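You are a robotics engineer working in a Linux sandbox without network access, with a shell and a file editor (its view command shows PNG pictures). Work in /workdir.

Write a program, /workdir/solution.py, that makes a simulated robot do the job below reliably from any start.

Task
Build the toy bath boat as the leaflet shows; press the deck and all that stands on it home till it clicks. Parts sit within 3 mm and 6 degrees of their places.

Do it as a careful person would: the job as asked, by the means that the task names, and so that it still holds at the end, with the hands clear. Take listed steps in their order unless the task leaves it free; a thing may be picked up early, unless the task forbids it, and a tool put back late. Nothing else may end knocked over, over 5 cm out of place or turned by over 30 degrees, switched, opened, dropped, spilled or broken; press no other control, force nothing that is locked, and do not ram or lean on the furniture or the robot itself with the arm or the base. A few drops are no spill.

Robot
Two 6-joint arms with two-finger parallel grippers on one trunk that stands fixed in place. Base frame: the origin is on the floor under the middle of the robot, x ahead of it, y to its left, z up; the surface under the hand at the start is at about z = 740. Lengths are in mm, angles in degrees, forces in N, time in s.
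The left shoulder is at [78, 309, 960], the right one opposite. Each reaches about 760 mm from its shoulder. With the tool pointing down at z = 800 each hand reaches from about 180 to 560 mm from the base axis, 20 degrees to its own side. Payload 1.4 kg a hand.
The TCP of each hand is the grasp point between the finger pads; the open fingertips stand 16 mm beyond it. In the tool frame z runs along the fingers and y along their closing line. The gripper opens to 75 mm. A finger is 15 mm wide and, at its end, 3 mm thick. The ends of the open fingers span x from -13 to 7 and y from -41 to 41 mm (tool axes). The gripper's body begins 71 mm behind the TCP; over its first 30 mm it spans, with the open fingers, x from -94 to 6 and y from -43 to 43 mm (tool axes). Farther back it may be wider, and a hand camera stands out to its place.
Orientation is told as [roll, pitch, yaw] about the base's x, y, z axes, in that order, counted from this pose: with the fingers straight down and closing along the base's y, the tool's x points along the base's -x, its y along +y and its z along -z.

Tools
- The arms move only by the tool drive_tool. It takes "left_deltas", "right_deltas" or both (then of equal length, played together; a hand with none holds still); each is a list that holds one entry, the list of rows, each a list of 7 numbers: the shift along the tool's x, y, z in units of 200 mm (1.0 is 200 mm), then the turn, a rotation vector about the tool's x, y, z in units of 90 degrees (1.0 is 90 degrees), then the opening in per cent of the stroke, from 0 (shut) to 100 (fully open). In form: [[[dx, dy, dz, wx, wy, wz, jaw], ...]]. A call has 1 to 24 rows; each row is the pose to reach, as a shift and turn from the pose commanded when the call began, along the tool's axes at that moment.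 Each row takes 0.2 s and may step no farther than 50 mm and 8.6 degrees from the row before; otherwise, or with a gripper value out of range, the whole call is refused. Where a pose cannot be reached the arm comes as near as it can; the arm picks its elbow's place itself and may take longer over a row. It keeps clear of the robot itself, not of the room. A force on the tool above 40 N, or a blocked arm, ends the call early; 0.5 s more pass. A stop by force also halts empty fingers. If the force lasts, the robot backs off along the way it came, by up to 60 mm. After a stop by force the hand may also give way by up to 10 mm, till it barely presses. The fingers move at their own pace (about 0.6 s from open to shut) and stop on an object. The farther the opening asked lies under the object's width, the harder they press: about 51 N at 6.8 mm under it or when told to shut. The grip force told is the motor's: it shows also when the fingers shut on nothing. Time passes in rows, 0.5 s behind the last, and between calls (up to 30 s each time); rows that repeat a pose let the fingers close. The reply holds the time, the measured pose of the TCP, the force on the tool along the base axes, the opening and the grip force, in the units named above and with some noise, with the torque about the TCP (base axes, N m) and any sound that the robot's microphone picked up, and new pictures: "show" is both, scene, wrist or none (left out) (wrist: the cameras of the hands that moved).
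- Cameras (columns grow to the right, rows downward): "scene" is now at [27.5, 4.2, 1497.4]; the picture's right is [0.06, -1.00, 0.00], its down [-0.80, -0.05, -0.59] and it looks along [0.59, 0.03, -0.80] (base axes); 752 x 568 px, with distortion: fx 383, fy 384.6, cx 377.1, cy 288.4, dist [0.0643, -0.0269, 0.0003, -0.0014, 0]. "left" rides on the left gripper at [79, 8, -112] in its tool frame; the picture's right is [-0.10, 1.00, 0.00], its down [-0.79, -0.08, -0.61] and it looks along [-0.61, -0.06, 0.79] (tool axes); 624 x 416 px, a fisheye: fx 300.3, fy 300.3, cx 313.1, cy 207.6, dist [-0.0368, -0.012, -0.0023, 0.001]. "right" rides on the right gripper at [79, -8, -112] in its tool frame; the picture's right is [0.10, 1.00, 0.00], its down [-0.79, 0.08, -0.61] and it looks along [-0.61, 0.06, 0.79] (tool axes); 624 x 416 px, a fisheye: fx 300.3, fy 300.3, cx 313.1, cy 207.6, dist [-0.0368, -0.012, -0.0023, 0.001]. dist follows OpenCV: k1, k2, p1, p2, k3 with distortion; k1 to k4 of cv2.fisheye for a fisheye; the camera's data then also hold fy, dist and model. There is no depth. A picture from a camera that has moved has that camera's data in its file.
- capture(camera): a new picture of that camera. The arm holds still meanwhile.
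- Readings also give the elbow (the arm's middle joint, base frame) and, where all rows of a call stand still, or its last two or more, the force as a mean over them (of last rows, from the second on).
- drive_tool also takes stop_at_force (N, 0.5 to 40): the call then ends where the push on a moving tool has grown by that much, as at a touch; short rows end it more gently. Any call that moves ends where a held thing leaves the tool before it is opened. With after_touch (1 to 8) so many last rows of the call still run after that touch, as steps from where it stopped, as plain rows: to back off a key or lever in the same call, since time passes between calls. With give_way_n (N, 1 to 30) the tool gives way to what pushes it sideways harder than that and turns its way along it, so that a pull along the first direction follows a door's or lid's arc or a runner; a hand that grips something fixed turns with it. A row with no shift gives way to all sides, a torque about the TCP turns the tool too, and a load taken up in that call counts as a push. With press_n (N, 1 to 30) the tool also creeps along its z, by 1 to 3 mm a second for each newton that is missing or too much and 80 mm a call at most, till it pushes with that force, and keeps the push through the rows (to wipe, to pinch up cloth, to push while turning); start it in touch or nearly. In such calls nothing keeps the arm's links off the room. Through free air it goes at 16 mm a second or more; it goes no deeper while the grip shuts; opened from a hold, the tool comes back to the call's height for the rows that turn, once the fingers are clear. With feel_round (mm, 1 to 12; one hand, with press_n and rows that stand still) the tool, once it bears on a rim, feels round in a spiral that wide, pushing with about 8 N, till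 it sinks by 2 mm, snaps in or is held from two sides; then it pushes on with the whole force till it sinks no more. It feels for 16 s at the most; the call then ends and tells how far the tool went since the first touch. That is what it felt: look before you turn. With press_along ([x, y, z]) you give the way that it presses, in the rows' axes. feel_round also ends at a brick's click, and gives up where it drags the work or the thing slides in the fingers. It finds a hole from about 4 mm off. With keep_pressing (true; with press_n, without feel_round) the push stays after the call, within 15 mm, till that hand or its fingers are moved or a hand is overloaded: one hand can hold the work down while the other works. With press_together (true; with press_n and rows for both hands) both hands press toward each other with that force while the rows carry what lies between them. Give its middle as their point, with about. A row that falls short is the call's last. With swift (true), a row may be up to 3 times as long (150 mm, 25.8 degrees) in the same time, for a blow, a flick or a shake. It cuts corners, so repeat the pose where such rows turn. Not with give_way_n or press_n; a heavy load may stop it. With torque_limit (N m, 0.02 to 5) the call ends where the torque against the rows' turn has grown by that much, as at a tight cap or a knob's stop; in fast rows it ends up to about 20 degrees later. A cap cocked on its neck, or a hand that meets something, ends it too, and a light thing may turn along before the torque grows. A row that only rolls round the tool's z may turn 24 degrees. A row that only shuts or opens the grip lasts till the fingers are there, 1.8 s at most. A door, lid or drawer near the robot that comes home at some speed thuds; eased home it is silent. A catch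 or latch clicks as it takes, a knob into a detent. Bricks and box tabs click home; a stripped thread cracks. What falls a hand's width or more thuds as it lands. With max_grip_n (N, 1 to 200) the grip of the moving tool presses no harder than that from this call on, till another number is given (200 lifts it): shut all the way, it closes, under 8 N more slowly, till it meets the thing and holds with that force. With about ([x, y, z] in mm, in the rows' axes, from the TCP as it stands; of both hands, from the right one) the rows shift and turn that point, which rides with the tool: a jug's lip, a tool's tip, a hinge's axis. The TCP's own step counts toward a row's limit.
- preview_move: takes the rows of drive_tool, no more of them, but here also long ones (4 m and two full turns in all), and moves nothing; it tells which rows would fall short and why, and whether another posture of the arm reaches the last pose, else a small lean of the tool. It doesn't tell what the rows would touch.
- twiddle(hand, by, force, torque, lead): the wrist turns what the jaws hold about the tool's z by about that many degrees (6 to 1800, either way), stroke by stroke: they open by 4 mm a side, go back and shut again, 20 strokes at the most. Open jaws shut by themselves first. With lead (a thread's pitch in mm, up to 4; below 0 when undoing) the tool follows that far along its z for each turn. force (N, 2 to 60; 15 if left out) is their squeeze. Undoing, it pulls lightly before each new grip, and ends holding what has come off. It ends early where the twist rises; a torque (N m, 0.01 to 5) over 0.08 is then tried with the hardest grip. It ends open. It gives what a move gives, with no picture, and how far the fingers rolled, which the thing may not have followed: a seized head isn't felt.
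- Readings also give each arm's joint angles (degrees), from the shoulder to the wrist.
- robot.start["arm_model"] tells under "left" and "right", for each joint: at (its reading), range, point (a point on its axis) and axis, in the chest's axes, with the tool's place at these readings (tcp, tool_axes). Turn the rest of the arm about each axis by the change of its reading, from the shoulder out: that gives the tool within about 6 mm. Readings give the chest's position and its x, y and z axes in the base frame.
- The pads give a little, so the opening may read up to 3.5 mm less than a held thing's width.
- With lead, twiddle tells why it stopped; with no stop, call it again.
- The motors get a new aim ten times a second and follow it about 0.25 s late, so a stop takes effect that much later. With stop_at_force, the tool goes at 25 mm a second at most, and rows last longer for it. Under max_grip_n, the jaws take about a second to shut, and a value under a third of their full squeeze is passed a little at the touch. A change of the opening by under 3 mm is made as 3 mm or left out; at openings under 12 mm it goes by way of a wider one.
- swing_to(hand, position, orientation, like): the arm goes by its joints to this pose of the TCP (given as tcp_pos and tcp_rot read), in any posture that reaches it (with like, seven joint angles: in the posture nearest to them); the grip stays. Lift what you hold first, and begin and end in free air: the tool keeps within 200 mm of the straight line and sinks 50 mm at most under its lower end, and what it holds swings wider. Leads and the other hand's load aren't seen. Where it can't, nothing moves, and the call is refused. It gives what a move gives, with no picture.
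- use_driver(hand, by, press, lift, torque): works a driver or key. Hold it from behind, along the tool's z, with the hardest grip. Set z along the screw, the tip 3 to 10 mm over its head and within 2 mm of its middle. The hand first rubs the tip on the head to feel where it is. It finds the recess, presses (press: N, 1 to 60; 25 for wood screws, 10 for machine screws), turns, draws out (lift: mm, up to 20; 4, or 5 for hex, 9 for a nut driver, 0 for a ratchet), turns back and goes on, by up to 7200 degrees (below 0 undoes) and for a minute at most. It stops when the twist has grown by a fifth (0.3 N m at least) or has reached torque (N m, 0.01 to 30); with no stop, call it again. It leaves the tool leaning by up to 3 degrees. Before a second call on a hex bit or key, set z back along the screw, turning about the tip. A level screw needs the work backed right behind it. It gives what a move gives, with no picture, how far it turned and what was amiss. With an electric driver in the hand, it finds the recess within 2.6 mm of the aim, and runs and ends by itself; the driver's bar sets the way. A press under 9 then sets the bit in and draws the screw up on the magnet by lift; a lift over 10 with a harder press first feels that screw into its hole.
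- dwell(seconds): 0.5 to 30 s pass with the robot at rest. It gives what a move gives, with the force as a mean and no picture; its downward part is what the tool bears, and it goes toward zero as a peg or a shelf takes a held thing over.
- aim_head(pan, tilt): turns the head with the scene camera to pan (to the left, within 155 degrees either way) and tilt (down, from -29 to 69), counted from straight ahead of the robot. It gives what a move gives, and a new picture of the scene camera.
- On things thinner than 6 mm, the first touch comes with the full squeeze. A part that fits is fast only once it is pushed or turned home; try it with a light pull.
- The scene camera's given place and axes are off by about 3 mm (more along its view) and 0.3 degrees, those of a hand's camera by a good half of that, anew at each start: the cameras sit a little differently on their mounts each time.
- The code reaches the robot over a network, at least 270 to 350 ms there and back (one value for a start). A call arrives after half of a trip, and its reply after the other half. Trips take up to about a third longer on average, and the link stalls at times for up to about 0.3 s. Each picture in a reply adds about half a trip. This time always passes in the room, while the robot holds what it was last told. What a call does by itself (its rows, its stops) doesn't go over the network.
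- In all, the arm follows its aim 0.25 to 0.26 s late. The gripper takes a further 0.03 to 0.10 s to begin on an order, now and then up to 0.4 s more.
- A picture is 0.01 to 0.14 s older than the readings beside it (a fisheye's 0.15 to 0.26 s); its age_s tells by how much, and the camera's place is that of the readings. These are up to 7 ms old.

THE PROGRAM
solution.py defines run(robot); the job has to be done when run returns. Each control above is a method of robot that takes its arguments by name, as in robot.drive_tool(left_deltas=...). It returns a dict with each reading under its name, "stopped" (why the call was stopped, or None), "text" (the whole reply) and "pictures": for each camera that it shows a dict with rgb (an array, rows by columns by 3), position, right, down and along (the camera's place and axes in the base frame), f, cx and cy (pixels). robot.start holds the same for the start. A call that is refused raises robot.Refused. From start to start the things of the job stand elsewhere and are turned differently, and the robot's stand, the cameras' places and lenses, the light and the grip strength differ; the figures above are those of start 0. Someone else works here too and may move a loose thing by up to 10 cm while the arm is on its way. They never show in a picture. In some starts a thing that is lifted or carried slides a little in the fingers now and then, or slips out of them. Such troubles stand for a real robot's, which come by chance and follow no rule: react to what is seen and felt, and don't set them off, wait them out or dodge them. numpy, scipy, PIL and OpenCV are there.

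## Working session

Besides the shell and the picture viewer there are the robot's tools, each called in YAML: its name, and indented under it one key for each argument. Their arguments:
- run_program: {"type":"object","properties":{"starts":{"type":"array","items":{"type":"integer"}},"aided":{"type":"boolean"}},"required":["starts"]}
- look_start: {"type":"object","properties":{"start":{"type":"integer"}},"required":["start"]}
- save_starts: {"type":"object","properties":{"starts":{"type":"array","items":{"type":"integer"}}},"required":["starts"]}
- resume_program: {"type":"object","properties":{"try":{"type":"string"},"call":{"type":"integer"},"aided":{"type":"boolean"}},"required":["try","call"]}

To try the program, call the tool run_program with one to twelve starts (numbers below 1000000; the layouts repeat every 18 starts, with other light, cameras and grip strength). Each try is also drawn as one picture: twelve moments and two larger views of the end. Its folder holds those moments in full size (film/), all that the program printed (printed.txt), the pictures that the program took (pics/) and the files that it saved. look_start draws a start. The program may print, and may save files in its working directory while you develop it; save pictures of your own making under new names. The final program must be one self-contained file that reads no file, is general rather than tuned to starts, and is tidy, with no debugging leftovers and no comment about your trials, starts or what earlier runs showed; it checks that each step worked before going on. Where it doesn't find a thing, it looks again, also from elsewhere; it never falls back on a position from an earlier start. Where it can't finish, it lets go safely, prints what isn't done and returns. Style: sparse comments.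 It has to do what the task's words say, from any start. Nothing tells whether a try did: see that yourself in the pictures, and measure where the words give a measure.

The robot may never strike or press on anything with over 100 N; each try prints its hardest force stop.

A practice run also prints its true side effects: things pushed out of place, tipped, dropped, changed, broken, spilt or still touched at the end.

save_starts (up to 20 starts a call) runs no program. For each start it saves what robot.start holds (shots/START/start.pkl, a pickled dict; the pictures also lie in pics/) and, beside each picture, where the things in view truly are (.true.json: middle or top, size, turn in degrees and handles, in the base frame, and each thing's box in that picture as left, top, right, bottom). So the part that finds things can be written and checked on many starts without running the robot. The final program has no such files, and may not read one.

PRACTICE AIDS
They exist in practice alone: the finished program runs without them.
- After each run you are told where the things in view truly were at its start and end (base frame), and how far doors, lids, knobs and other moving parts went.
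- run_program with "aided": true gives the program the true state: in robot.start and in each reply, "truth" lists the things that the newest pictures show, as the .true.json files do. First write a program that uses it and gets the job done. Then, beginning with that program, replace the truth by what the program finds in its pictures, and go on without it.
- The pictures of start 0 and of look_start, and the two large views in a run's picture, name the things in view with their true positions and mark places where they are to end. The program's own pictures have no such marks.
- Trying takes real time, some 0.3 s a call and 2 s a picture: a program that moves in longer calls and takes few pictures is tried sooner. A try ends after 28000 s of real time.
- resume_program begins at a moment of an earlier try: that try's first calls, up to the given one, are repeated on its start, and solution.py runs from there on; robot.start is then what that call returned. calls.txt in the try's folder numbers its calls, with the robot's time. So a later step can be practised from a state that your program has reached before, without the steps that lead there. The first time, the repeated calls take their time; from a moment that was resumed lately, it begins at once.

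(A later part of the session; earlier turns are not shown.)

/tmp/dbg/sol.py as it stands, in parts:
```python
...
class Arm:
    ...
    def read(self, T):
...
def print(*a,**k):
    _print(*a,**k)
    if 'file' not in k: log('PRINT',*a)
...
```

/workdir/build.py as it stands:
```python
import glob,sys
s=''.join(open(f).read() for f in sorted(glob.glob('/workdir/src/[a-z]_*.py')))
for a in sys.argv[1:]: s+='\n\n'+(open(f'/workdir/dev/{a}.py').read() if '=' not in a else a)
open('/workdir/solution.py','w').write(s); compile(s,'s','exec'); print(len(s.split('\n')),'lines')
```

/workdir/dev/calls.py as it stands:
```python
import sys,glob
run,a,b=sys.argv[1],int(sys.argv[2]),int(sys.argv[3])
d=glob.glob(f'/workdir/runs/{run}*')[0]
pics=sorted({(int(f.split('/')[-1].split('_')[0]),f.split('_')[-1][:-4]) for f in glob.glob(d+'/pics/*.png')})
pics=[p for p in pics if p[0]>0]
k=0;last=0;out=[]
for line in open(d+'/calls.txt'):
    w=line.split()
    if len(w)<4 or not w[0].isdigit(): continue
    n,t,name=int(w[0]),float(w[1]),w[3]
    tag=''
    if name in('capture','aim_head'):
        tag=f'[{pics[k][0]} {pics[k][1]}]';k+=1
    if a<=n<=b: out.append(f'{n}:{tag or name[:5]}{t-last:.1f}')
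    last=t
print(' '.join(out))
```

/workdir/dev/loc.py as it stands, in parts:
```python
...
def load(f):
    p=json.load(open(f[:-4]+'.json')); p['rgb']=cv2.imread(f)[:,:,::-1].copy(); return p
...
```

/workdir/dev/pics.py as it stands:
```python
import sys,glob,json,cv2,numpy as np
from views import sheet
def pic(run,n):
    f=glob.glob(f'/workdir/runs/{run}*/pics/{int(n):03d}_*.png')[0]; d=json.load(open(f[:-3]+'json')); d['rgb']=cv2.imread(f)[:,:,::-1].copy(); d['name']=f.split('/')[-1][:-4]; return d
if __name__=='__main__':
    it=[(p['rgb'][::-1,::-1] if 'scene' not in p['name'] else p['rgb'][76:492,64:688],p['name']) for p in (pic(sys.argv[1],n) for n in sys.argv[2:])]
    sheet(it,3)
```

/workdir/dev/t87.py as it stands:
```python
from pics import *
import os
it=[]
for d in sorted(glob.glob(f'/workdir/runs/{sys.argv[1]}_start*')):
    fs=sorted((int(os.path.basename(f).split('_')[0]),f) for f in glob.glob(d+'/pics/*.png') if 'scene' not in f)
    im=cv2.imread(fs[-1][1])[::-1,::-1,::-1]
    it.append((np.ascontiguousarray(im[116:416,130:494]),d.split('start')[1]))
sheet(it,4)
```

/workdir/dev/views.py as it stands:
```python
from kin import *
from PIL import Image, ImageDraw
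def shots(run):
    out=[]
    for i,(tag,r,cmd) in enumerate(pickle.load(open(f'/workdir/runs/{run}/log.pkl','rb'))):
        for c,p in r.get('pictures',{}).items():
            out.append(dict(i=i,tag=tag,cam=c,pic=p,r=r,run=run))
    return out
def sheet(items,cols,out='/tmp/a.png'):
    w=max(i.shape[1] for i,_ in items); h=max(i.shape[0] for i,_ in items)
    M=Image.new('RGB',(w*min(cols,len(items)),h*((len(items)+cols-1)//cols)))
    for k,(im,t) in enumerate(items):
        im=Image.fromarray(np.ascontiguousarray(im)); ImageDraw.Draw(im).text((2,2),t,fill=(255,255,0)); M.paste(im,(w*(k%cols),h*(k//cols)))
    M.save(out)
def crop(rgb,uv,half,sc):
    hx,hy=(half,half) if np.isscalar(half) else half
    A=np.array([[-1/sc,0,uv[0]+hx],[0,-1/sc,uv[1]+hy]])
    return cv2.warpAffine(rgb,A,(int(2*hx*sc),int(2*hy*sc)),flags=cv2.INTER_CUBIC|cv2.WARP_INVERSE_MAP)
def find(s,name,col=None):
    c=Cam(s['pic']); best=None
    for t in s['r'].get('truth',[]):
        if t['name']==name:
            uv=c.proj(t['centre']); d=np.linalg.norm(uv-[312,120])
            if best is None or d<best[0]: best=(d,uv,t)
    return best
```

run_program:
  starts: [520,524,525,526,527,528,529,530,531,532,533,534]

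```text
start 520: the program ran to its end; ended at 1834 s after 1149 calls; force stops 0; side effects: none; picture: runs/063_start520/film.png
truly, at the start (base frame, mm): red boat hull middle [325.0, -160.0, 760.0], turned -173.0 degrees; steel ballast block middle [575.0, 248.0, 749.0], turned 6.0 degrees; green paddle axle middle [404.0, 377.0, 765.0], turned 19.0 degrees; orange life ring middle [290.0, 177.0, 744.0], turned -161.0 degrees; orange life ring middle [405.0, 257.0, 744.0], turned 144.0 degrees; beige boat deck middle [483.0, 34.0, 757.0], turned -157.0 degrees; black bollard middle [303.0, 282.0, 748.0], turned 63.0 degrees; black bollard middle [346.0, 186.0, 748.0], turned 95.0 degrees; white cabin middle [303.0, 42.0, 758.0], turned -108.0 degrees; blue wheelhouse middle [631.0, -240.0, 753.0], turned -80.0 degrees; red roof middle [608.0, -103.0, 749.0], turned -98.0 degrees; green beacon middle [500.0, -91.0, 749.0], turned 76.0 degrees; white mast middle [550.0, -190.0, 795.0], turned -90.0 degrees; blue pennant middle [440.0, -296.0, 744.0], turned 56.0 degrees; yellow smokestack middle [211.0, -264.0, 749.0], turned -40.0 degrees; yellow smokestack middle [297.0, -69.0, 749.0], turned -136.0 degrees
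truly, at the end (base frame, mm): red boat hull middle [328.0, -2.0, 760.0], turned 179.0 degrees; green paddle axle middle [343.0, -3.0, 769.0], turned 179.0 degrees; orange life ring middle [407.0, -3.0, 791.0], turned -98.0 degrees; orange life ring middle [407.0, -3.0, 800.0], turned -77.0 degrees; beige boat deck middle [328.0, -2.0, 790.0], turned 179.0 degrees; black bollard middle [287.0, 15.0, 794.0], turned 66.0 degrees; black bollard middle [286.0, -17.0, 794.0], turned 179.0 degrees; white cabin middle [345.0, -2.0, 804.0], turned 179.0 degrees; blue wheelhouse middle [321.0, -2.0, 830.0], turned 179.0 degrees; red roof middle [321.0, -2.0, 850.0], turned 179.0 degrees; green beacon middle [321.0, -2.0, 860.0], turned -50.0 degrees; white mast middle [256.0, 0.0, 831.0], turned 157.0 degrees; blue pennant middle [270.0, -1.0, 877.0], turned 179.0 degrees; yellow smokestack middle [349.0, -2.0, 834.0], turned -174.0 degrees; yellow smokestack middle [373.0, -3.0, 834.0], turned 174.0 degrees
The boat is built.

start 524: the program ran to its end; ended at 1833 s after 1119 calls; force stops 0; side effects: none; picture: runs/063_start524/film.png
truly, at the start (base frame, mm): red boat hull middle [363.0, 205.0, 760.0], turned -178.0 degrees; steel ballast block middle [477.0, 332.0, 749.0], turned 56.0 degrees; green paddle axle middle [455.0, 533.0, 765.0], turned -8.0 degrees; orange life ring middle [651.0, 315.0, 744.0], turned -92.0 degrees; orange life ring middle [449.0, 625.0, 744.0], turned 142.0 degrees; beige boat deck middle [569.0, 248.0, 757.0], turned -91.0 degrees; black bollard middle [502.0, 393.0, 748.0], turned -59.0 degrees; black bollard middle [421.0, 310.0, 748.0], turned 154.0 degrees; white cabin middle [440.0, 107.0,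 758.0], turned 12.0 degrees; blue wheelhouse middle [720.0, 255.0, 753.0], turned 35.0 degrees; red roof middle [643.0, 223.0, 749.0], turned -20.0 degrees; green beacon middle [358.0, -56.0, 749.0], turned -49.0 degrees; white mast middle [546.0, 5.0, 795.0], turned -103.0 degrees; blue pennant middle [631.0, -41.0, 744.0], turned -145.0 degrees; yellow smokestack middle [335.0, 124.0, 749.0], turned -103.0 degrees; yellow smokestack middle [447.0, -35.0, 749.0], turned 158.0 degrees
truly, at the end (base frame, mm): red boat hull middle [327.0, 1.0, 760.0], turned 180.0 degrees; green paddle axle middle [342.0, 0.0, 769.0], turned 180.0 degrees; orange life ring middle [406.0, 1.0, 800.0], turned -112.0 degrees; beige boat deck middle [327.0, 1.0, 790.0], turned 180.0 degrees; black bollard middle [285.0, 17.0, 794.0], turned -169.0 degrees; black bollard middle [285.0, -15.0, 794.0], turned -123.0 degrees; white cabin middle [344.0, 1.0, 804.0], turned 180.0 degrees; blue wheelhouse middle [320.0, 1.0, 830.0], turned 180.0 degrees; red roof middle [320.0, 1.0, 850.0], turned 0.0 degrees; green beacon middle [320.0, 1.0, 860.0], turned -74.0 degrees; white mast middle [255.0, 1.0, 831.0], turned -81.0 degrees; blue pennant middle [269.0, 1.0, 877.0], turned 180.0 degrees; yellow smokestack middle [372.0, 1.0, 834.0], turned -134.0 degrees; yellow smokestack middle [348.0, 1.0, 834.0], turned -175.0 degrees
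The boat is built.

start 525: the program ran to its end; ended at 1991 s after 1195 calls; force stops 0; side effects: none; picture: runs/063_start525/film.png
truly, at the start (base frame, mm): red boat hull middle [353.0, 207.0, 760.0], turned -160.0 degrees; steel ballast block middle [507.0, 556.0, 749.0], turned 69.0 degrees; green paddle axle middle [508.0, 414.0, 765.0], turned -129.0 degrees; orange life ring middle [680.0, 62.0, 744.0], turned 81.0 degrees; orange life ring middle [425.0, 493.0, 744.0], turned 93.0 degrees; beige boat deck middle [515.0, 73.0, 757.0], turned -96.0 degrees; black bollard middle [566.0, 228.0, 748.0], turned 45.0 degrees; black bollard middle [439.0, 308.0, 748.0], turned 149.0 degrees; white cabin middle [405.0, -8.0, 758.0], turned -80.0 degrees; blue wheelhouse middle [503.0, -111.0, 753.0], turned 85.0 degrees; red roof middle [624.0, 195.0, 749.0], turned 91.0 degrees; green beacon middle [581.0, -264.0, 749.0], turned -166.0 degrees; white mast middle [608.0, -76.0, 795.0], turned -81.0 degrees; blue pennant middle [470.0, -245.0, 744.0], turned -74.0 degrees; yellow smokestack middle [758.0, 71.0, 749.0], turned 42.0 degrees; yellow smokestack middle [425.0, -124.0, 749.0], turned 16.0 degrees
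truly, at the end (base frame, mm): red boat hull middle [325.0, -1.0, 760.0], turned -179.0 degrees; green paddle axle middle [339.0, -2.0, 769.0], turned -179.0 degrees; orange life ring middle [404.0, 1.0, 800.0], turned -166.0 degrees; beige boat deck middle [325.0, -1.0, 790.0], turned -179.0 degrees; black bollard middle [284.0, 14.0, 794.0], turned -50.0 degrees; black bollard middle [284.0, -18.0, 794.0], turned -124.0 degrees; white cabin middle [343.0, -1.0, 804.0], turned -179.0 degrees; blue wheelhouse middle [319.0, -1.0, 830.0], turned -180.0 degrees; red roof middle [319.0, -1.0, 850.0], turned 0.0 degrees; green beacon middle [319.0, -1.0, 860.0], turned -65.0 degrees; white mast middle [254.0, -3.0, 831.0], turned -6.0 degrees; blue pennant middle [268.0, -2.0, 877.0], turned -178.0 degrees; yellow smokestack middle [347.0, -1.0, 834.0], turned 9.0 degrees; yellow smokestack middle [371.0, 0.0, 834.0], turned 177.0 degrees
Setback: the ring is not where it was
The boat is built.

start 526: the program ran to its end; ended at 1981 s after 1258 calls; force stops 0; side effects: none; picture: runs/063_start526/film.png
truly, at the start (base frame, mm): red boat hull middle [549.0, 84.0, 760.0], turned -91.0 degrees; steel ballast block middle [415.0, 5.0, 749.0], turned 28.0 degrees; green paddle axle middle [426.0, 514.0, 765.0], turned -62.0 degrees; orange life ring middle [341.0, 194.0, 744.0], turned -147.0 degrees; orange life ring middle [372.0, 330.0, 744.0], turned -131.0 degrees; beige boat deck middle [722.0, 280.0, 757.0], turned -21.0 degrees; black bollard middle [454.0, 146.0, 748.0], turned -129.0 degrees; black bollard middle [673.0, 161.0, 748.0], turned -158.0 degrees; white cabin middle [307.0, -13.0, 758.0], turned 28.0 degrees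; blue wheelhouse middle [688.0, 21.0, 753.0], turned 3.0 degrees; red roof middle [390.0, -135.0, 749.0], turned 121.0 degrees; green beacon middle [593.0, -222.0, 749.0], turned 105.0 degrees; white mast middle [577.0, -86.0, 795.0], turned -53.0 degrees; blue pennant middle [675.0, -179.0, 744.0], turned 25.0 degrees; yellow smokestack middle [568.0, -282.0, 749.0], turned -56.0 degrees; yellow smokestack middle [381.0, -308.0, 749.0], turned -165.0 degrees
truly, at the end (base frame, mm): red boat hull middle [330.0, -2.0, 760.0], turned 179.0 degrees; green paddle axle middle [344.0, -3.0, 769.0], turned 179.0 degrees; orange life ring middle [409.0, -3.0, 800.0], turned -8.0 degrees; beige boat deck middle [330.0, -2.0, 790.0], turned 179.0 degrees; black bollard middle [288.0, -17.0, 794.0], turned -15.0 degrees; black bollard middle [288.0, 15.0, 794.0], turned -12.0 degrees; white cabin middle [347.0, -2.0, 804.0], turned 179.0 degrees; blue wheelhouse middle [323.0, -2.0, 830.0], turned 179.0 degrees; red roof middle [323.0, -2.0, 850.0], turned 179.0 degrees; green beacon middle [323.0, -2.0, 860.0], turned -156.0 degrees; white mast middle [258.0, -1.0, 831.0], turned -51.0 degrees; blue pennant middle [272.0, -1.0, 877.0], turned 179.0 degrees; yellow smokestack middle [351.0, -2.0, 834.0], turned -161.0 degrees; yellow smokestack middle [375.0, -2.0, 834.0], turned 174.0 degrees
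Setback: the ballast is not where it was
The boat is built.

start 527: the program ran to its end; ended at 1930 s after 1194 calls; force stops 0; side effects: none; picture: runs/063_start527/film.png
truly, at the start (base frame, mm): red boat hull middle [675.0, -60.0, 760.0], turned -48.0 degrees; steel ballast block middle [509.0, -48.0, 749.0], turned -10.0 degrees; green paddle axle middle [378.0, 288.0, 765.0], turned 15.0 degrees; orange life ring middle [525.0, 152.0, 744.0], turned -10.0 degrees; orange life ring middle [554.0, 225.0, 744.0], turned 102.0 degrees; beige boat deck middle [412.0, -9.0, 757.0], turned -93.0 degrees; black bollard middle [468.0, 159.0, 748.0], turned -146.0 degrees; black bollard middle [563.0, 67.0, 748.0], turned 133.0 degrees; white cabin middle [426.0, -235.0, 758.0], turned -151.0 degrees; blue wheelhouse middle [445.0, -397.0, 753.0], turned -69.0 degrees; red roof middle [496.0, -110.0, 749.0], turned -68.0 degrees; green beacon middle [534.0, -253.0, 749.0], turned 53.0 degrees; white mast middle [688.0, -269.0, 795.0], turned -101.0 degrees; blue pennant middle [528.0, -434.0, 744.0], turned -10.0 degrees; yellow smokestack middle [613.0, -195.0, 749.0], turned -40.0 degrees; yellow smokestack middle [523.0, -338.0, 749.0], turned 86.0 degrees
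truly, at the end (base frame, mm): red boat hull middle [331.0, -3.0, 760.0], turned 178.0 degrees; green paddle axle middle [346.0, -3.0, 769.0], turned -2.0 degrees; orange life ring middle [411.0, -6.0, 791.0], turned -41.0 degrees; orange life ring middle [410.0, -5.0, 800.0], turned -110.0 degrees; beige boat deck middle [331.0, -3.0, 790.0], turned 178.0 degrees; black bollard middle [289.0, -18.0, 794.0], turned -36.0 degrees; black bollard middle [290.0, 14.0, 794.0], turned -177.0 degrees; white cabin middle [348.0, -4.0, 804.0], turned 178.0 degrees; blue wheelhouse middle [324.0, -3.0, 830.0], turned 178.0 degrees; red roof middle [324.0, -3.0, 850.0], turned -1.0 degrees; green beacon middle [324.0, -3.0, 860.0], turned 144.0 degrees; white mast middle [259.0, -1.0, 831.0], turned -90.0 degrees; blue pennant middle [273.0, -1.0, 877.0], turned 179.0 degrees; yellow smokestack middle [376.0, -5.0, 834.0], turned 154.0 degrees; yellow smokestack middle [352.0, -4.0, 834.0], turned -173.0 degrees
The boat is built.

start 528: the program ran to its end; ended at 1887 s after 1210 calls; force stops 0; side effects: none; picture: runs/063_start528/film.png
truly, at the start (base frame, mm): red boat hull middle [314.0, -145.0, 760.0], turned 87.0 degrees; steel ballast block middle [563.0, 158.0, 749.0], turned -163.0 degrees; green paddle axle middle [609.0, 321.0, 765.0], turned 77.0 degrees; orange life ring middle [458.0, 78.0, 744.0], turned -24.0 degrees; orange life ring middle [657.0, -8.0, 744.0], turned -71.0 degrees; beige boat deck middle [564.0, -57.0, 757.0], turned -104.0 degrees; black bollard middle [323.0, 321.0, 748.0], turned 122.0 degrees; black bollard middle [430.0, -29.0, 748.0], turned 21.0 degrees; white cabin middle [301.0, -375.0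, 758.0], turned -93.0 degrees; blue wheelhouse middle [658.0, -133.0, 753.0], turned 73.0 degrees; red roof middle [381.0, -41.0, 749.0], turned 4.0 degrees; green beacon middle [275.0, -292.0, 749.0], turned 157.0 degrees; white mast middle [621.0, -234.0, 795.0], turned -81.0 degrees; blue pennant middle [499.0, -334.0, 744.0], turned 160.0 degrees; yellow smokestack middle [393.0, -271.0, 749.0], turned 45.0 degrees; yellow smokestack middle [628.0, -400.0, 749.0], turned 21.0 degrees
truly, at the end (base frame, mm): red boat hull middle [330.0, -1.0, 760.0], turned 178.0 degrees; green paddle axle middle [344.0, -2.0, 769.0], turned 178.0 degrees; orange life ring middle [409.0, -4.0, 800.0], turned 8.0 degrees; beige boat deck middle [330.0, -1.0, 790.0], turned 178.0 degrees; black bollard middle [289.0, 17.0, 794.0], turned 115.0 degrees; black bollard middle [288.0, -15.0, 794.0], turned -152.0 degrees; white cabin middle [347.0, -1.0, 804.0], turned 177.0 degrees; blue wheelhouse middle [323.0, 0.0, 830.0], turned 177.0 degrees; red roof middle [323.0, 0.0, 850.0], turned -2.0 degrees; green beacon middle [323.0, 0.0, 860.0], turned 149.0 degrees; white mast middle [258.0, 2.0, 831.0], turned -9.0 degrees; blue pennant middle [272.0, 2.0, 877.0], turned 178.0 degrees; yellow smokestack middle [375.0, -3.0, 834.0], turned -175.0 degrees; yellow smokestack middle [351.0, -2.0, 834.0], turned -165.0 degrees
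The boat is built.

start 529: the program ran to its end; ended at 1780 s after 1182 calls; force stops 0; side effects: none; picture: runs/063_start529/film.png
truly, at the start (base frame, mm): red boat hull middle [520.0, -193.0, 760.0], turned -1.0 degrees; steel ballast block middle [296.0, 35.0, 749.0], turned -89.0 degrees; green paddle axle middle [289.0, 329.0, 765.0], turned -7.0 degrees; orange life ring middle [598.0, 59.0, 744.0], turned -140.0 degrees; orange life ring middle [400.0, -24.0, 744.0], turned -145.0 degrees; beige boat deck middle [566.0, -51.0, 757.0], turned -161.0 degrees; black bollard middle [402.0, 85.0, 748.0], turned 17.0 degrees; black bollard middle [534.0, 76.0, 748.0], turned 84.0 degrees; white cabin middle [331.0, -243.0, 758.0], turned -32.0 degrees; blue wheelhouse middle [330.0, -43.0, 753.0], turned 87.0 degrees; red roof middle [316.0, -408.0, 749.0], turned -117.0 degrees; green beacon middle [440.0, -528.0, 749.0], turned -44.0 degrees; white mast middle [594.0, -312.0, 795.0], turned -93.0 degrees; blue pennant middle [526.0, -370.0, 744.0], turned 173.0 degrees; yellow smokestack middle [350.0, -484.0, 749.0], turned -55.0 degrees; yellow smokestack middle [437.0, -279.0, 749.0], turned 99.0 degrees
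truly, at the end (base frame, mm): red boat hull middle [330.0, 2.0, 760.0], turned -179.0 degrees; green paddle axle middle [345.0, 1.0, 769.0], turned -179.0 degrees; orange life ring middle [409.0, 4.0, 800.0], turned 22.0 degrees; beige boat deck middle [330.0, 2.0, 790.0], turned -178.0 degrees; black bollard middle [289.0, -15.0, 794.0], turned 136.0 degrees; black bollard middle [288.0, 17.0, 794.0], turned 7.0 degrees; white cabin middle [347.0, 2.0, 804.0], turned -178.0 degrees; blue wheelhouse middle [323.0, 1.0, 830.0], turned -178.0 degrees; red roof middle [323.0, 1.0, 850.0], turned -178.0 degrees; green beacon middle [323.0, 1.0, 860.0], turned 85.0 degrees; white mast middle [258.0, 0.0, 831.0], turned 152.0 degrees; blue pennant middle [272.0, 0.0, 877.0], turned -178.0 degrees; yellow smokestack middle [351.0, 2.0, 834.0], turned 177.0 degrees; yellow smokestack middle [375.0, 3.0, 834.0], turned -170.0 degrees
The boat is built.

start 530: the program ran to its end; ended at 1708 s after 1052 calls; force stops 0; side effects: none; picture: runs/063_start530/film.png
truly, at the start (base frame, mm): red boat hull middle [500.0, 33.0, 760.0], turned -84.0 degrees; steel ballast block middle [410.0, 166.0, 749.0], turned 172.0 degrees; green paddle axle middle [658.0, 335.0, 765.0], turned 50.0 degrees; orange life ring middle [435.0, 266.0, 744.0], turned -90.0 degrees; orange life ring middle [360.0, 347.0, 744.0], turned -139.0 degrees; beige boat deck middle [597.0, 132.0, 757.0], turned -91.0 degrees; black bollard middle [560.0, 398.0, 748.0], turned -120.0 degrees; black bollard middle [477.0, 324.0, 748.0], turned -108.0 degrees; white cabin middle [376.0, 13.0, 758.0], turned 159.0 degrees; blue wheelhouse middle [444.0, -163.0, 753.0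], turned 89.0 degrees; red roof middle [419.0, -93.0, 749.0], turned -16.0 degrees; green beacon middle [660.0, 55.0, 749.0], turned -35.0 degrees; white mast middle [657.0, -84.0, 795.0], turned -123.0 degrees; blue pennant middle [288.0, -212.0, 744.0], turned 6.0 degrees; yellow smokestack middle [471.0, -263.0, 749.0], turned 126.0 degrees; yellow smokestack middle [493.0, -349.0, 749.0], turned 148.0 degrees
truly, at the end (base frame, mm): red boat hull middle [329.0, 0.0, 760.0], turned 179.0 degrees; green paddle axle middle [344.0, -1.0, 769.0], turned -1.0 degrees; orange life ring middle [409.0, 0.0, 800.0], turned -38.0 degrees; beige boat deck middle [329.0, 0.0, 790.0], turned 179.0 degrees; black bollard middle [288.0, 17.0, 794.0], turned -34.0 degrees; black bollard middle [287.0, -15.0, 794.0], turned -22.0 degrees; white cabin middle [347.0, 0.0, 804.0], turned 179.0 degrees; blue wheelhouse middle [323.0, 1.0, 830.0], turned 179.0 degrees; red roof middle [323.0, 1.0, 850.0], turned -1.0 degrees; green beacon middle [323.0, 1.0, 860.0], turned 139.0 degrees; white mast middle [258.0, 1.0, 831.0], turned -1.0 degrees; blue pennant middle [271.0, 1.0, 877.0], turned 179.0 degrees; yellow smokestack middle [375.0, -1.0, 834.0], turned 123.0 degrees; yellow smokestack middle [351.0, 0.0, 834.0], turned -175.0 degrees
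Setback: the beacon is not where it seemed
The boat is built.

start 531: the program ran to its end; ended at 1934 s after 1258 calls; force stops 1, the hardest at 40 N; side effects: none; picture: runs/063_start531/film.png
truly, at the start (base frame, mm): red boat hull middle [622.0, 48.0, 760.0], turned 83.0 degrees; steel ballast block middle [542.0, 261.0, 749.0], turned -41.0 degrees; green paddle axle middle [438.0, 240.0, 765.0], turned -123.0 degrees; orange life ring middle [483.0, 378.0, 744.0], turned -89.0 degrees; orange life ring middle [242.0, 147.0, 744.0], turned 144.0 degrees; beige boat deck middle [508.0, 30.0, 757.0], turned -81.0 degrees; black bollard middle [351.0, 145.0, 748.0], turned -78.0 degrees; black bollard middle [255.0, 292.0, 748.0], turned -147.0 degrees; white cabin middle [257.0, 0.0, 758.0], turned 157.0 degrees; blue wheelhouse middle [378.0, 42.0, 753.0], turned 47.0 degrees; red roof middle [237.0, -107.0, 749.0], turned -107.0 degrees; green beacon middle [731.0, -286.0, 749.0], turned 74.0 degrees; white mast middle [506.0, -168.0, 795.0], turned -73.0 degrees; blue pennant middle [418.0, -303.0, 744.0], turned 58.0 degrees; yellow smokestack middle [348.0, -65.0, 749.0], turned 160.0 degrees; yellow smokestack middle [406.0, -10.0, 749.0], turned 11.0 degrees
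truly, at the end (base frame, mm): red boat hull middle [340.0, -18.0, 760.0], turned 175.0 degrees; green paddle axle middle [353.0, -19.0, 769.0], turned 175.0 degrees; orange life ring middle [418.0, -26.0, 800.0], turned 30.0 degrees; beige boat deck middle [340.0, -18.0, 790.0], turned 175.0 degrees; black bollard middle [297.0, -30.0, 794.0], turned 31.0 degrees; black bollard middle [300.0, 2.0, 794.0], turned -100.0 degrees; white cabin middle [357.0, -20.0, 804.0], turned 174.0 degrees; blue wheelhouse middle [333.0, -17.0, 830.0], turned 174.0 degrees; red roof middle [333.0, -17.0, 850.0], turned 174.0 degrees; green beacon middle [333.0, -17.0, 860.0], turned -134.0 degrees; white mast middle [268.0, -11.0, 831.0], turned 166.0 degrees; blue pennant middle [282.0, -13.0, 877.0], turned 175.0 degrees; yellow smokestack middle [385.0, -22.0, 834.0], turned -168.0 degrees; yellow smokestack middle [361.0, -20.0, 834.0], turned 170.0 degrees
The boat is built.

start 532: the program ran to its end; ended at 1699 s after 1070 calls; force stops 0; side effects: none; picture: runs/063_start532/film.png
truly, at the start (base frame, mm): red boat hull middle [299.0, -169.0, 760.0], turned 133.0 degrees; steel ballast block middle [289.0, 103.0, 749.0], turned 87.0 degrees; green paddle axle middle [627.0, 194.0, 765.0], turned 102.0 degrees; orange life ring middle [448.0, 169.0, 744.0], turned 176.0 degrees; orange life ring middle [481.0, 75.0, 744.0], turned 150.0 degrees; beige boat deck middle [560.0, -74.0, 757.0], turned -31.0 degrees; black bollard middle [564.0, 65.0, 748.0], turned 135.0 degrees; black bollard middle [328.0, 174.0, 748.0], turned -80.0 degrees; white cabin middle [264.0, -480.0, 758.0], turned 162.0 degrees; blue wheelhouse middle [514.0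, -219.0, 753.0], turned -176.0 degrees; red roof middle [334.0, -405.0, 749.0], turned 124.0 degrees; green beacon middle [368.0, -293.0, 749.0], turned -82.0 degrees; white mast middle [417.0, -367.0, 795.0], turned -58.0 degrees; blue pennant middle [555.0, -298.0, 744.0], turned -7.0 degrees; yellow smokestack middle [494.0, -280.0, 749.0], turned -94.0 degrees; yellow smokestack middle [443.0, -239.0, 749.0], turned 54.0 degrees
truly, at the end (base frame, mm): red boat hull middle [329.0, -5.0, 760.0], turned 178.0 degrees; green paddle axle middle [343.0, -4.0, 769.0], turned -2.0 degrees; orange life ring middle [409.0, -8.0, 800.0], turned -45.0 degrees; beige boat deck middle [329.0, -5.0, 790.0], turned 178.0 degrees; black bollard middle [288.0, 12.0, 794.0], turned -131.0 degrees; black bollard middle [287.0, -20.0, 794.0], turned -11.0 degrees; white cabin middle [346.0, -6.0, 804.0], turned 179.0 degrees; blue wheelhouse middle [322.0, -5.0, 830.0], turned 179.0 degrees; red roof middle [322.0, -5.0, 850.0], turned 179.0 degrees; green beacon middle [322.0, -5.0, 860.0], turned -74.0 degrees; white mast middle [257.0, -3.0, 831.0], turned -6.0 degrees; blue pennant middle [271.0, -4.0, 877.0], turned 178.0 degrees; yellow smokestack middle [350.0, -6.0, 834.0], turned -174.0 degrees; yellow smokestack middle [374.0, -6.0, 834.0], turned -13.0 degrees; peg board middle [436.0, -401.0, 750.0], turned -57.0 degrees
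The boat is built.

start 533: the program ran to its end; ended at 1847 s after 1111 calls; force stops 0; side effects: none; picture: runs/063_start533/film.png
truly, at the start (base frame, mm): red boat hull middle [463.0, 33.0, 760.0], turned -93.0 degrees; steel ballast block middle [360.0, 85.0, 749.0], turned 120.0 degrees; green paddle axle middle [673.0, 21.0, 765.0], turned -130.0 degrees; orange life ring middle [334.0, 306.0, 744.0], turned 9.0 degrees; orange life ring middle [557.0, 299.0, 744.0], turned 119.0 degrees; beige boat deck middle [554.0, 82.0, 757.0], turned -86.0 degrees; black bollard middle [411.0, 237.0, 748.0], turned -168.0 degrees; black bollard middle [310.0, 93.0, 748.0], turned 116.0 degrees; white cabin middle [309.0, -63.0, 758.0], turned -46.0 degrees; blue wheelhouse middle [465.0, 216.0, 753.0], turned 149.0 degrees; red roof middle [410.0, -138.0, 749.0], turned 161.0 degrees; green beacon middle [367.0, -316.0, 749.0], turned -77.0 degrees; white mast middle [604.0, -132.0, 795.0], turned -70.0 degrees; blue pennant middle [509.0, -227.0, 744.0], turned 30.0 degrees; yellow smokestack middle [335.0, -266.0, 749.0], turned 109.0 degrees; yellow smokestack middle [466.0, -148.0, 749.0], turned 112.0 degrees
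truly, at the end (base frame, mm): red boat hull middle [328.0, -1.0, 760.0], turned 179.0 degrees; green paddle axle middle [343.0, -2.0, 769.0], turned 179.0 degrees; orange life ring middle [407.0, -2.0, 800.0], turned -100.0 degrees; beige boat deck middle [328.0, -1.0, 790.0], turned 179.0 degrees; black bollard middle [287.0, 15.0, 794.0], turned -69.0 degrees; black bollard middle [286.0, -17.0, 794.0], turned -126.0 degrees; white cabin middle [345.0, -2.0, 804.0], turned 179.0 degrees; blue wheelhouse middle [321.0, -1.0, 830.0], turned 178.0 degrees; red roof middle [321.0, -1.0, 850.0], turned 179.0 degrees; green beacon middle [321.0, -1.0, 860.0], turned -12.0 degrees; white mast middle [257.0, 0.0, 831.0], turned -5.0 degrees; blue pennant middle [270.0, 0.0, 877.0], turned 180.0 degrees; yellow smokestack middle [349.0, -2.0, 834.0], turned -175.0 degrees; yellow smokestack middle [373.0, -2.0, 834.0], turned -165.0 degrees
The boat is built.

start 534: the program ran to its end; ended at 2006 s after 1242 calls; force stops 0; side effects: none; picture: runs/063_start534/film.png
truly, at the start (base frame, mm): red boat hull middle [406.0, 270.0, 760.0], turned 40.0 degrees; steel ballast block middle [478.0, 575.0, 749.0], turned -33.0 degrees; green paddle axle middle [632.0, 677.0, 765.0], turned 149.0 degrees; orange life ring middle [613.0, 423.0, 744.0], turned 101.0 degrees; orange life ring middle [623.0, 486.0, 744.0], turned 107.0 degrees; beige boat deck middle [603.0, 274.0, 757.0], turned 85.0 degrees; black bollard middle [415.0, 463.0, 748.0], turned 17.0 degrees; black bollard middle [487.0, 409.0, 748.0], turned 124.0 degrees; white cabin middle [708.0, 213.0, 758.0], turned -95.0 degrees; blue wheelhouse middle [535.0, -159.0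, 753.0], turned 33.0 degrees; red roof middle [505.0, 19.0, 749.0], turned -14.0 degrees; green beacon middle [524.0, 85.0, 749.0], turned 100.0 degrees; white mast middle [678.0, 56.0, 795.0], turned -99.0 degrees; blue pennant middle [476.0, -157.0, 744.0], turned 117.0 degrees; yellow smokestack middle [564.0, 121.0, 749.0], turned -4.0 degrees; yellow smokestack middle [328.0, 106.0, 749.0], turned -144.0 degrees
truly, at the end (base frame, mm): red boat hull middle [338.0, -12.0, 760.0], turned 177.0 degrees; green paddle axle middle [352.0, -12.0, 769.0], turned -3.0 degrees; orange life ring middle [417.0, -16.0, 800.0], turned -103.0 degrees; beige boat deck middle [338.0, -12.0, 790.0], turned 177.0 degrees; black bollard middle [297.0, 6.0, 794.0], turned 81.0 degrees; black bollard middle [295.0, -25.0, 794.0], turned -162.0 degrees; white cabin middle [355.0, -13.0, 804.0], turned 177.0 degrees; blue wheelhouse middle [331.0, -11.0, 830.0], turned 176.0 degrees; red roof middle [331.0, -11.0, 850.0], turned 177.0 degrees; green beacon middle [331.0, -11.0, 860.0], turned -136.0 degrees; white mast middle [266.0, -8.0, 831.0], turned -50.0 degrees; blue pennant middle [280.0, -9.0, 877.0], turned 177.0 degrees; yellow smokestack middle [359.0, -13.0, 834.0], turned 15.0 degrees; yellow smokestack middle [383.0, -15.0, 834.0], turned -161.0 degrees
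The boat is built.
```

```bash
cd /workdir/dev; python t87.py 063; cat ../runs/063_start531/printed.txt; grep -n swing ../runs/063_start531/calls.txt; grep -c swing ../runs/063_start*/calls.txt; python calls.py 063_start531 1 1258 | tr ' ' '\n' | awk -F: '{print}' > /tmp/c531.txt; grep -n swing /tmp/c531.txt
```

```text
The boat is built.
138:138 269.9 s swing_to
../runs/063_start520/calls.txt:0
../runs/063_start524/calls.txt:0
../runs/063_start525/calls.txt:0
../runs/063_start526/calls.txt:0
../runs/063_start527/calls.txt:0
../runs/063_start528/calls.txt:0
../runs/063_start529/calls.txt:0
../runs/063_start530/calls.txt:0
../runs/063_start531/calls.txt:1
../runs/063_start532/calls.txt:0
../runs/063_start533/calls.txt:0
../runs/063_start534/calls.txt:0
172:138:swing1.0
```

View /tmp/a.png

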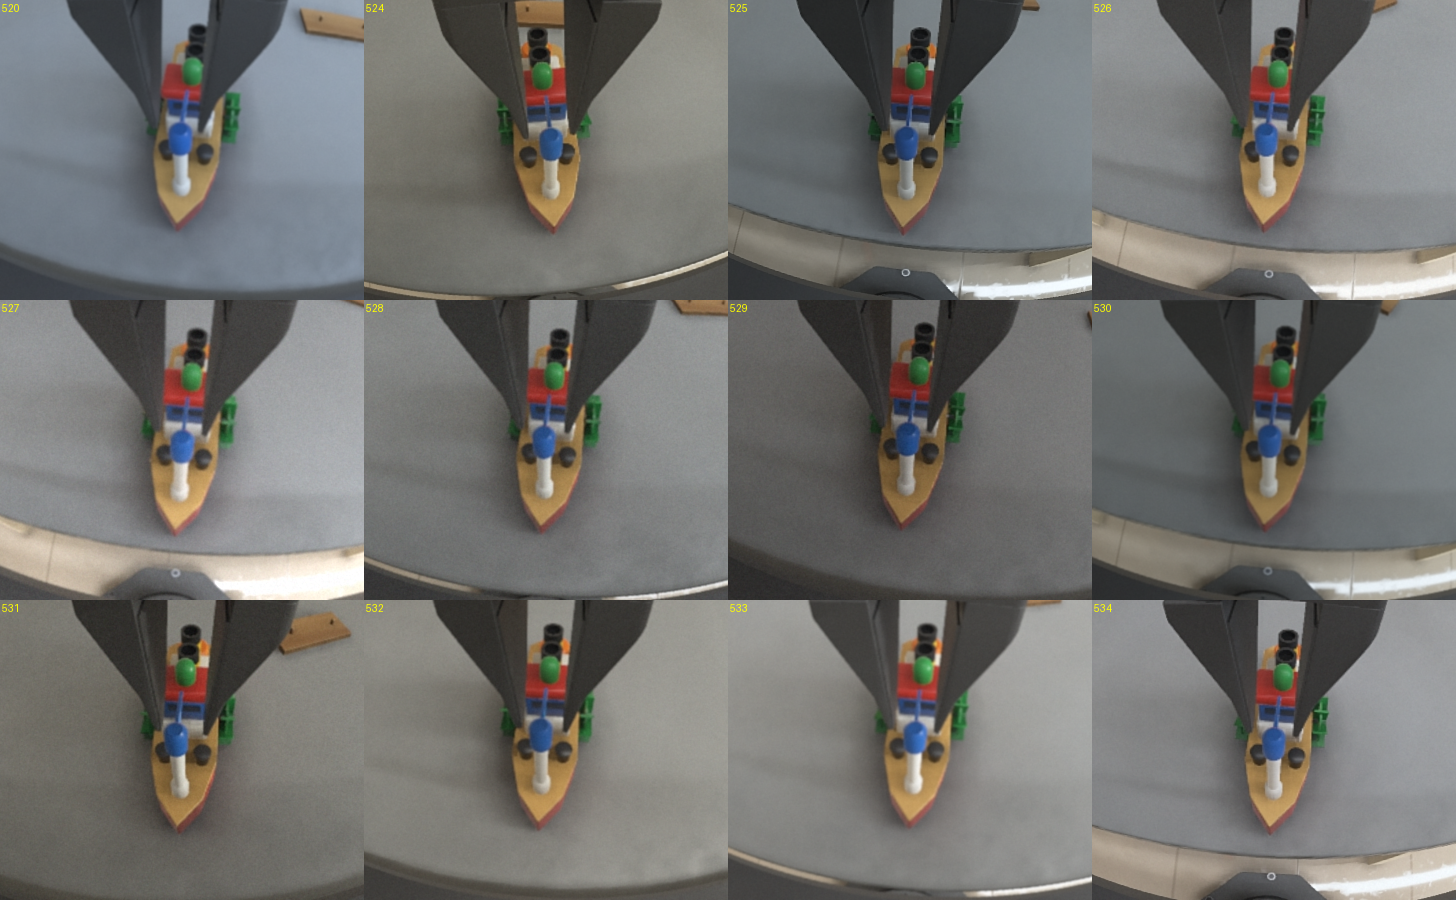

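```bash
cd /workdir/dev; python calls.py 063_start531 110 145; echo; python calls.py 063_start531 146 1258 | sed 's/drive//g' | python -c "
import sys,re
s=sys.stdin.read()
for m in re.finditer(r'\d+:\[\d+ \w+\][\d.]+((?: \d+:[\d.]+){22,}) \d+:\[\d+ \w+\]',s): print(m[0]); print()
"
```

```text
110:drive2.0 111:[137 left]0.3 112:drive1.6 113:drive1.0 114:[141 left]0.4 115:drive1.8 116:drive1.2 117:drive1.0 118:drive1.6 119:drive1.4 120:[147 left]0.3 121:drive2.2 122:drive5.8 123:drive5.6 124:drive2.6 125:[153 left]0.3 126:drive2.0 127:drive1.0 128:drive1.0 129:drive1.0 130:drive1.1 131:drive1.0 132:drive1.0 133:drive1.0 134:drive1.0 135:drive1.1 136:drive1.5 137:drive1.8 138:swing1.0 139:[168 left]0.3 140:drive6.0 141:drive2.0 142:[172 left]0.3 143:drive6.8 144:drive5.8 145:drive1.3

532:[580 left]0.3 533:1.5 534:1.1 535:1.0 536:1.0 537:1.0 538:1.0 539:1.0 540:1.1 541:1.0 542:1.0 543:1.1 544:1.0 545:1.0 546:1.3 547:1.1 548:1.0 549:1.1 550:1.4 551:1.6 552:2.0 553:1.4 554:1.8 555:[604 left]

581:[630 left]0.4 582:1.8 583:1.0 584:1.0 585:1.0 586:1.1 587:1.0 588:1.0 589:1.0 590:1.0 591:1.0 592:1.0 593:1.0 594:1.1 595:1.0 596:1.0 597:1.1 598:1.0 599:1.1 600:1.0 601:1.2 602:1.8 603:1.8 604:1.7 605:1.8 606:[656 left]

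752:[805 right]0.3 753:1.7 754:1.1 755:1.0 756:1.0 757:1.0 758:1.0 759:1.1 760:1.0 761:1.0 762:1.0 763:1.0 764:1.0 765:1.0 766:1.0 767:1.1 768:1.0 769:1.4 770:1.8 771:1.9 772:2.8 773:1.6 774:1.8 775:[829 right]

841:[896 right]0.3 842:1.7 843:1.0 844:1.0 845:1.0 846:1.0 847:1.0 848:1.1 849:1.0 850:1.0 851:1.0 852:1.0 853:1.1 854:1.0 855:1.0 856:1.0 857:1.0 858:1.0 859:1.5 860:1.6 861:1.8 862:1.6 863:3.2 864:1.7 865:1.8 866:[921 right]
```

```bash
cd /workdir/dev; python pics.py 063_start531 141 147 153 168 172 2>&1 | tail -3; python - <<'E'
import json
for n in (141,147,153,168,172):
    d=json.load(open(f'/workdir/runs/063_start531/pics/{n}_left.json')); print(n,d['position'],d['along'])
E
python calls.py 063_start531 146 215
```

```text
141 [444.6, 91.8, 890.6] [-0.4699, -0.3777, -0.7978]
147 [445.6, 90.7, 873.7] [-0.4728, -0.3717, -0.799]
153 [343.6, 308.7, 893.6] [0.0426, 0.6304, -0.775]
168 [342.3, 311.9, 900.4] [0.0246, 0.6004, -0.7993]
172 [451.5, 132.7, 942.6] [0.8155, -0.4157, -0.4027]
146:[177 right]0.3 147:drive1.5 148:drive1.0 149:drive1.0 150:[181 right]0.3 151:drive1.8 152:drive1.0 153:drive1.0 154:drive1.1 155:drive1.6 156:drive1.4 157:[188 right]0.3 158:drive2.2 159:drive5.7 160:drive2.0 161:[193 right]0.3 162:drive1.9 163:drive1.0 164:drive1.0 165:drive1.0 166:drive1.1 167:drive1.0 168:drive1.0 169:drive1.0 170:drive1.0 171:drive1.1 172:drive2.0 173:drive2.0 174:[207 right]0.3 175:drive3.6 176:[209 right]0.4 177:drive6.7 178:drive2.0 179:[213 scene]0.3 180:drive5.3 181:[215 left]0.3 182:drive3.6 183:[217 left]0.3 184:drive1.6 185:drive1.0 186:[220 left]0.3 187:drive1.9 188:drive1.2 189:drive1.6 190:drive1.4 191:[226 left]0.3 192:drive2.1 193:drive3.3 194:[229 left]0.3 195:drive2.1 196:drive1.0 197:drive1.0 198:drive1.0 199:drive1.1 200:drive1.0 201:drive1.0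 202:drive1.0 203:drive1.0 204:drive1.0 205:drive1.1 206:drive2.0 207:drive2.0 208:[244 left]0.3 209:drive3.2 210:[246 left]0.3 211:drive3.9 212:[248 left]0.3 213:drive1.6 214:drive1.1 215:drive1.0
```

View /tmp/a.png

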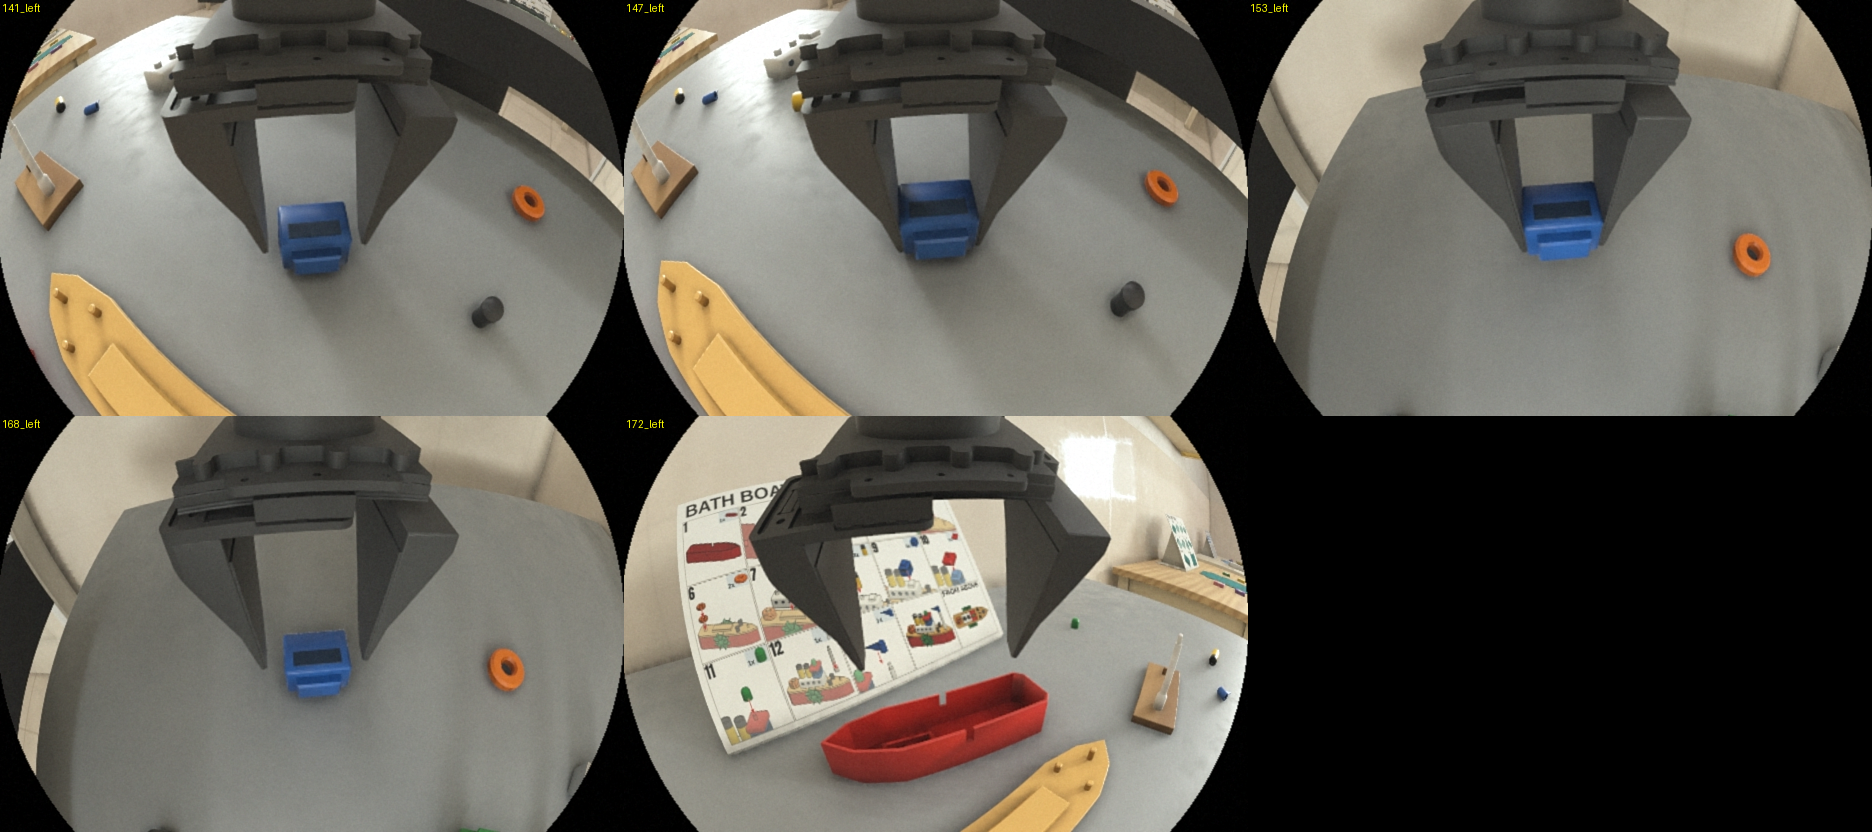

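```bash
cd /workdir; cat > dev/exp15.py <<'E'
def run(robot):
    s=robot.start
    print({k:s[k] for k in ('time_s','left_tcp_pos','left_tcp_rot','left_ft_force','left_moment','left_grip_width','left_grip_force','left_joint angles')}, s.get('stopped'))
    print([l for l in s.get('text','').splitlines() if not l.startswith(('left_','right_','chest','head'))])
E
python build.py exp15
```

```text
2213 lines
```

resume_program:
  try: "063_start531"
  call: 136

```text
start 531: the program ran to its end; ended at 267 s after 0 calls; force stops 1, the hardest at 40 N; side effects: none; picture: runs/064_start531/film.png
truly, at the start (base frame, mm): red boat hull middle [622.0, 48.0, 760.0], turned 83.0 degrees; steel ballast block middle [542.0, 261.0, 749.0], turned -41.0 degrees; green paddle axle middle [438.0, 240.0, 765.0], turned -123.0 degrees; orange life ring middle [483.0, 378.0, 744.0], turned -89.0 degrees; orange life ring middle [242.0, 147.0, 744.0], turned 144.0 degrees; beige boat deck middle [508.0, 30.0, 757.0], turned -81.0 degrees; black bollard middle [351.0, 145.0, 748.0], turned -78.0 degrees; black bollard middle [255.0, 292.0, 748.0], turned -147.0 degrees; white cabin middle [257.0, 0.0, 758.0], turned 157.0 degrees; blue wheelhouse middle [378.0, 42.0, 753.0], turned 47.0 degrees; red roof middle [237.0, -107.0, 749.0], turned -107.0 degrees; green beacon middle [731.0, -286.0, 749.0], turned 74.0 degrees; white mast middle [506.0, -168.0, 795.0], turned -73.0 degrees; blue pennant middle [418.0, -303.0, 744.0], turned 58.0 degrees; yellow smokestack middle [348.0, -65.0, 749.0], turned 160.0 degrees; yellow smokestack middle [406.0, -10.0, 749.0], turned 11.0 degrees
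truly, at the end (base frame, mm): red boat hull middle [622.0, 48.0, 760.0], turned 83.0 degrees; steel ballast block middle [542.0, 261.0, 749.0], turned -41.0 degrees; green paddle axle middle [438.0, 240.0, 765.0], turned -123.0 degrees; orange life ring middle [483.0, 378.0, 744.0], turned -89.0 degrees; orange life ring middle [242.0, 147.0, 744.0], turned 144.0 degrees; beige boat deck middle [508.0, 30.0, 757.0], turned -81.0 degrees; black bollard middle [351.0, 145.0, 748.0], turned -78.0 degrees; black bollard middle [255.0, 292.0, 748.0], turned -147.0 degrees; white cabin middle [307.0, -241.0, 758.0], turned -165.0 degrees; blue wheelhouse middle [349.0, 395.0, 753.0], turned -90.0 degrees; red roof middle [237.0, -107.0, 749.0], turned -107.0 degrees; green beacon middle [731.0, -286.0, 749.0], turned 74.0 degrees; white mast middle [506.0, -168.0, 795.0], turned -73.0 degrees; blue pennant middle [418.0, -303.0, 744.0], turned 58.0 degrees; yellow smokestack middle [349.0, -121.0, 749.0], turned 45.0 degrees; yellow smokestack middle [466.0, -402.0, 749.0], turned 180.0 degrees
{'time_s': 267.1, 'left_tcp_pos': [345.0, 390.3, 753.9], 'left_tcp_rot': [3.1, 0.5, 88.8], 'left_ft_force': [-0.3, -0.5, 0.5], 'left_moment': [-0.02, -0.02, 0.02], 'left_grip_width': 48.1, 'left_grip_force': 0.1, 'left_joint angles': [-24.6, 32.5, 0.0, 119.9, 30.6, 90.9, 64.2]} None
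['time_s: 267.1', "left joints allow a turn about the tool's z of: [190.0, -50.0]", 'stops so far: 1, the hardest at 40 N']
```

```bash
cd /workdir; cp dev/sol_063.py solution.py
```

```text
(no output)
```

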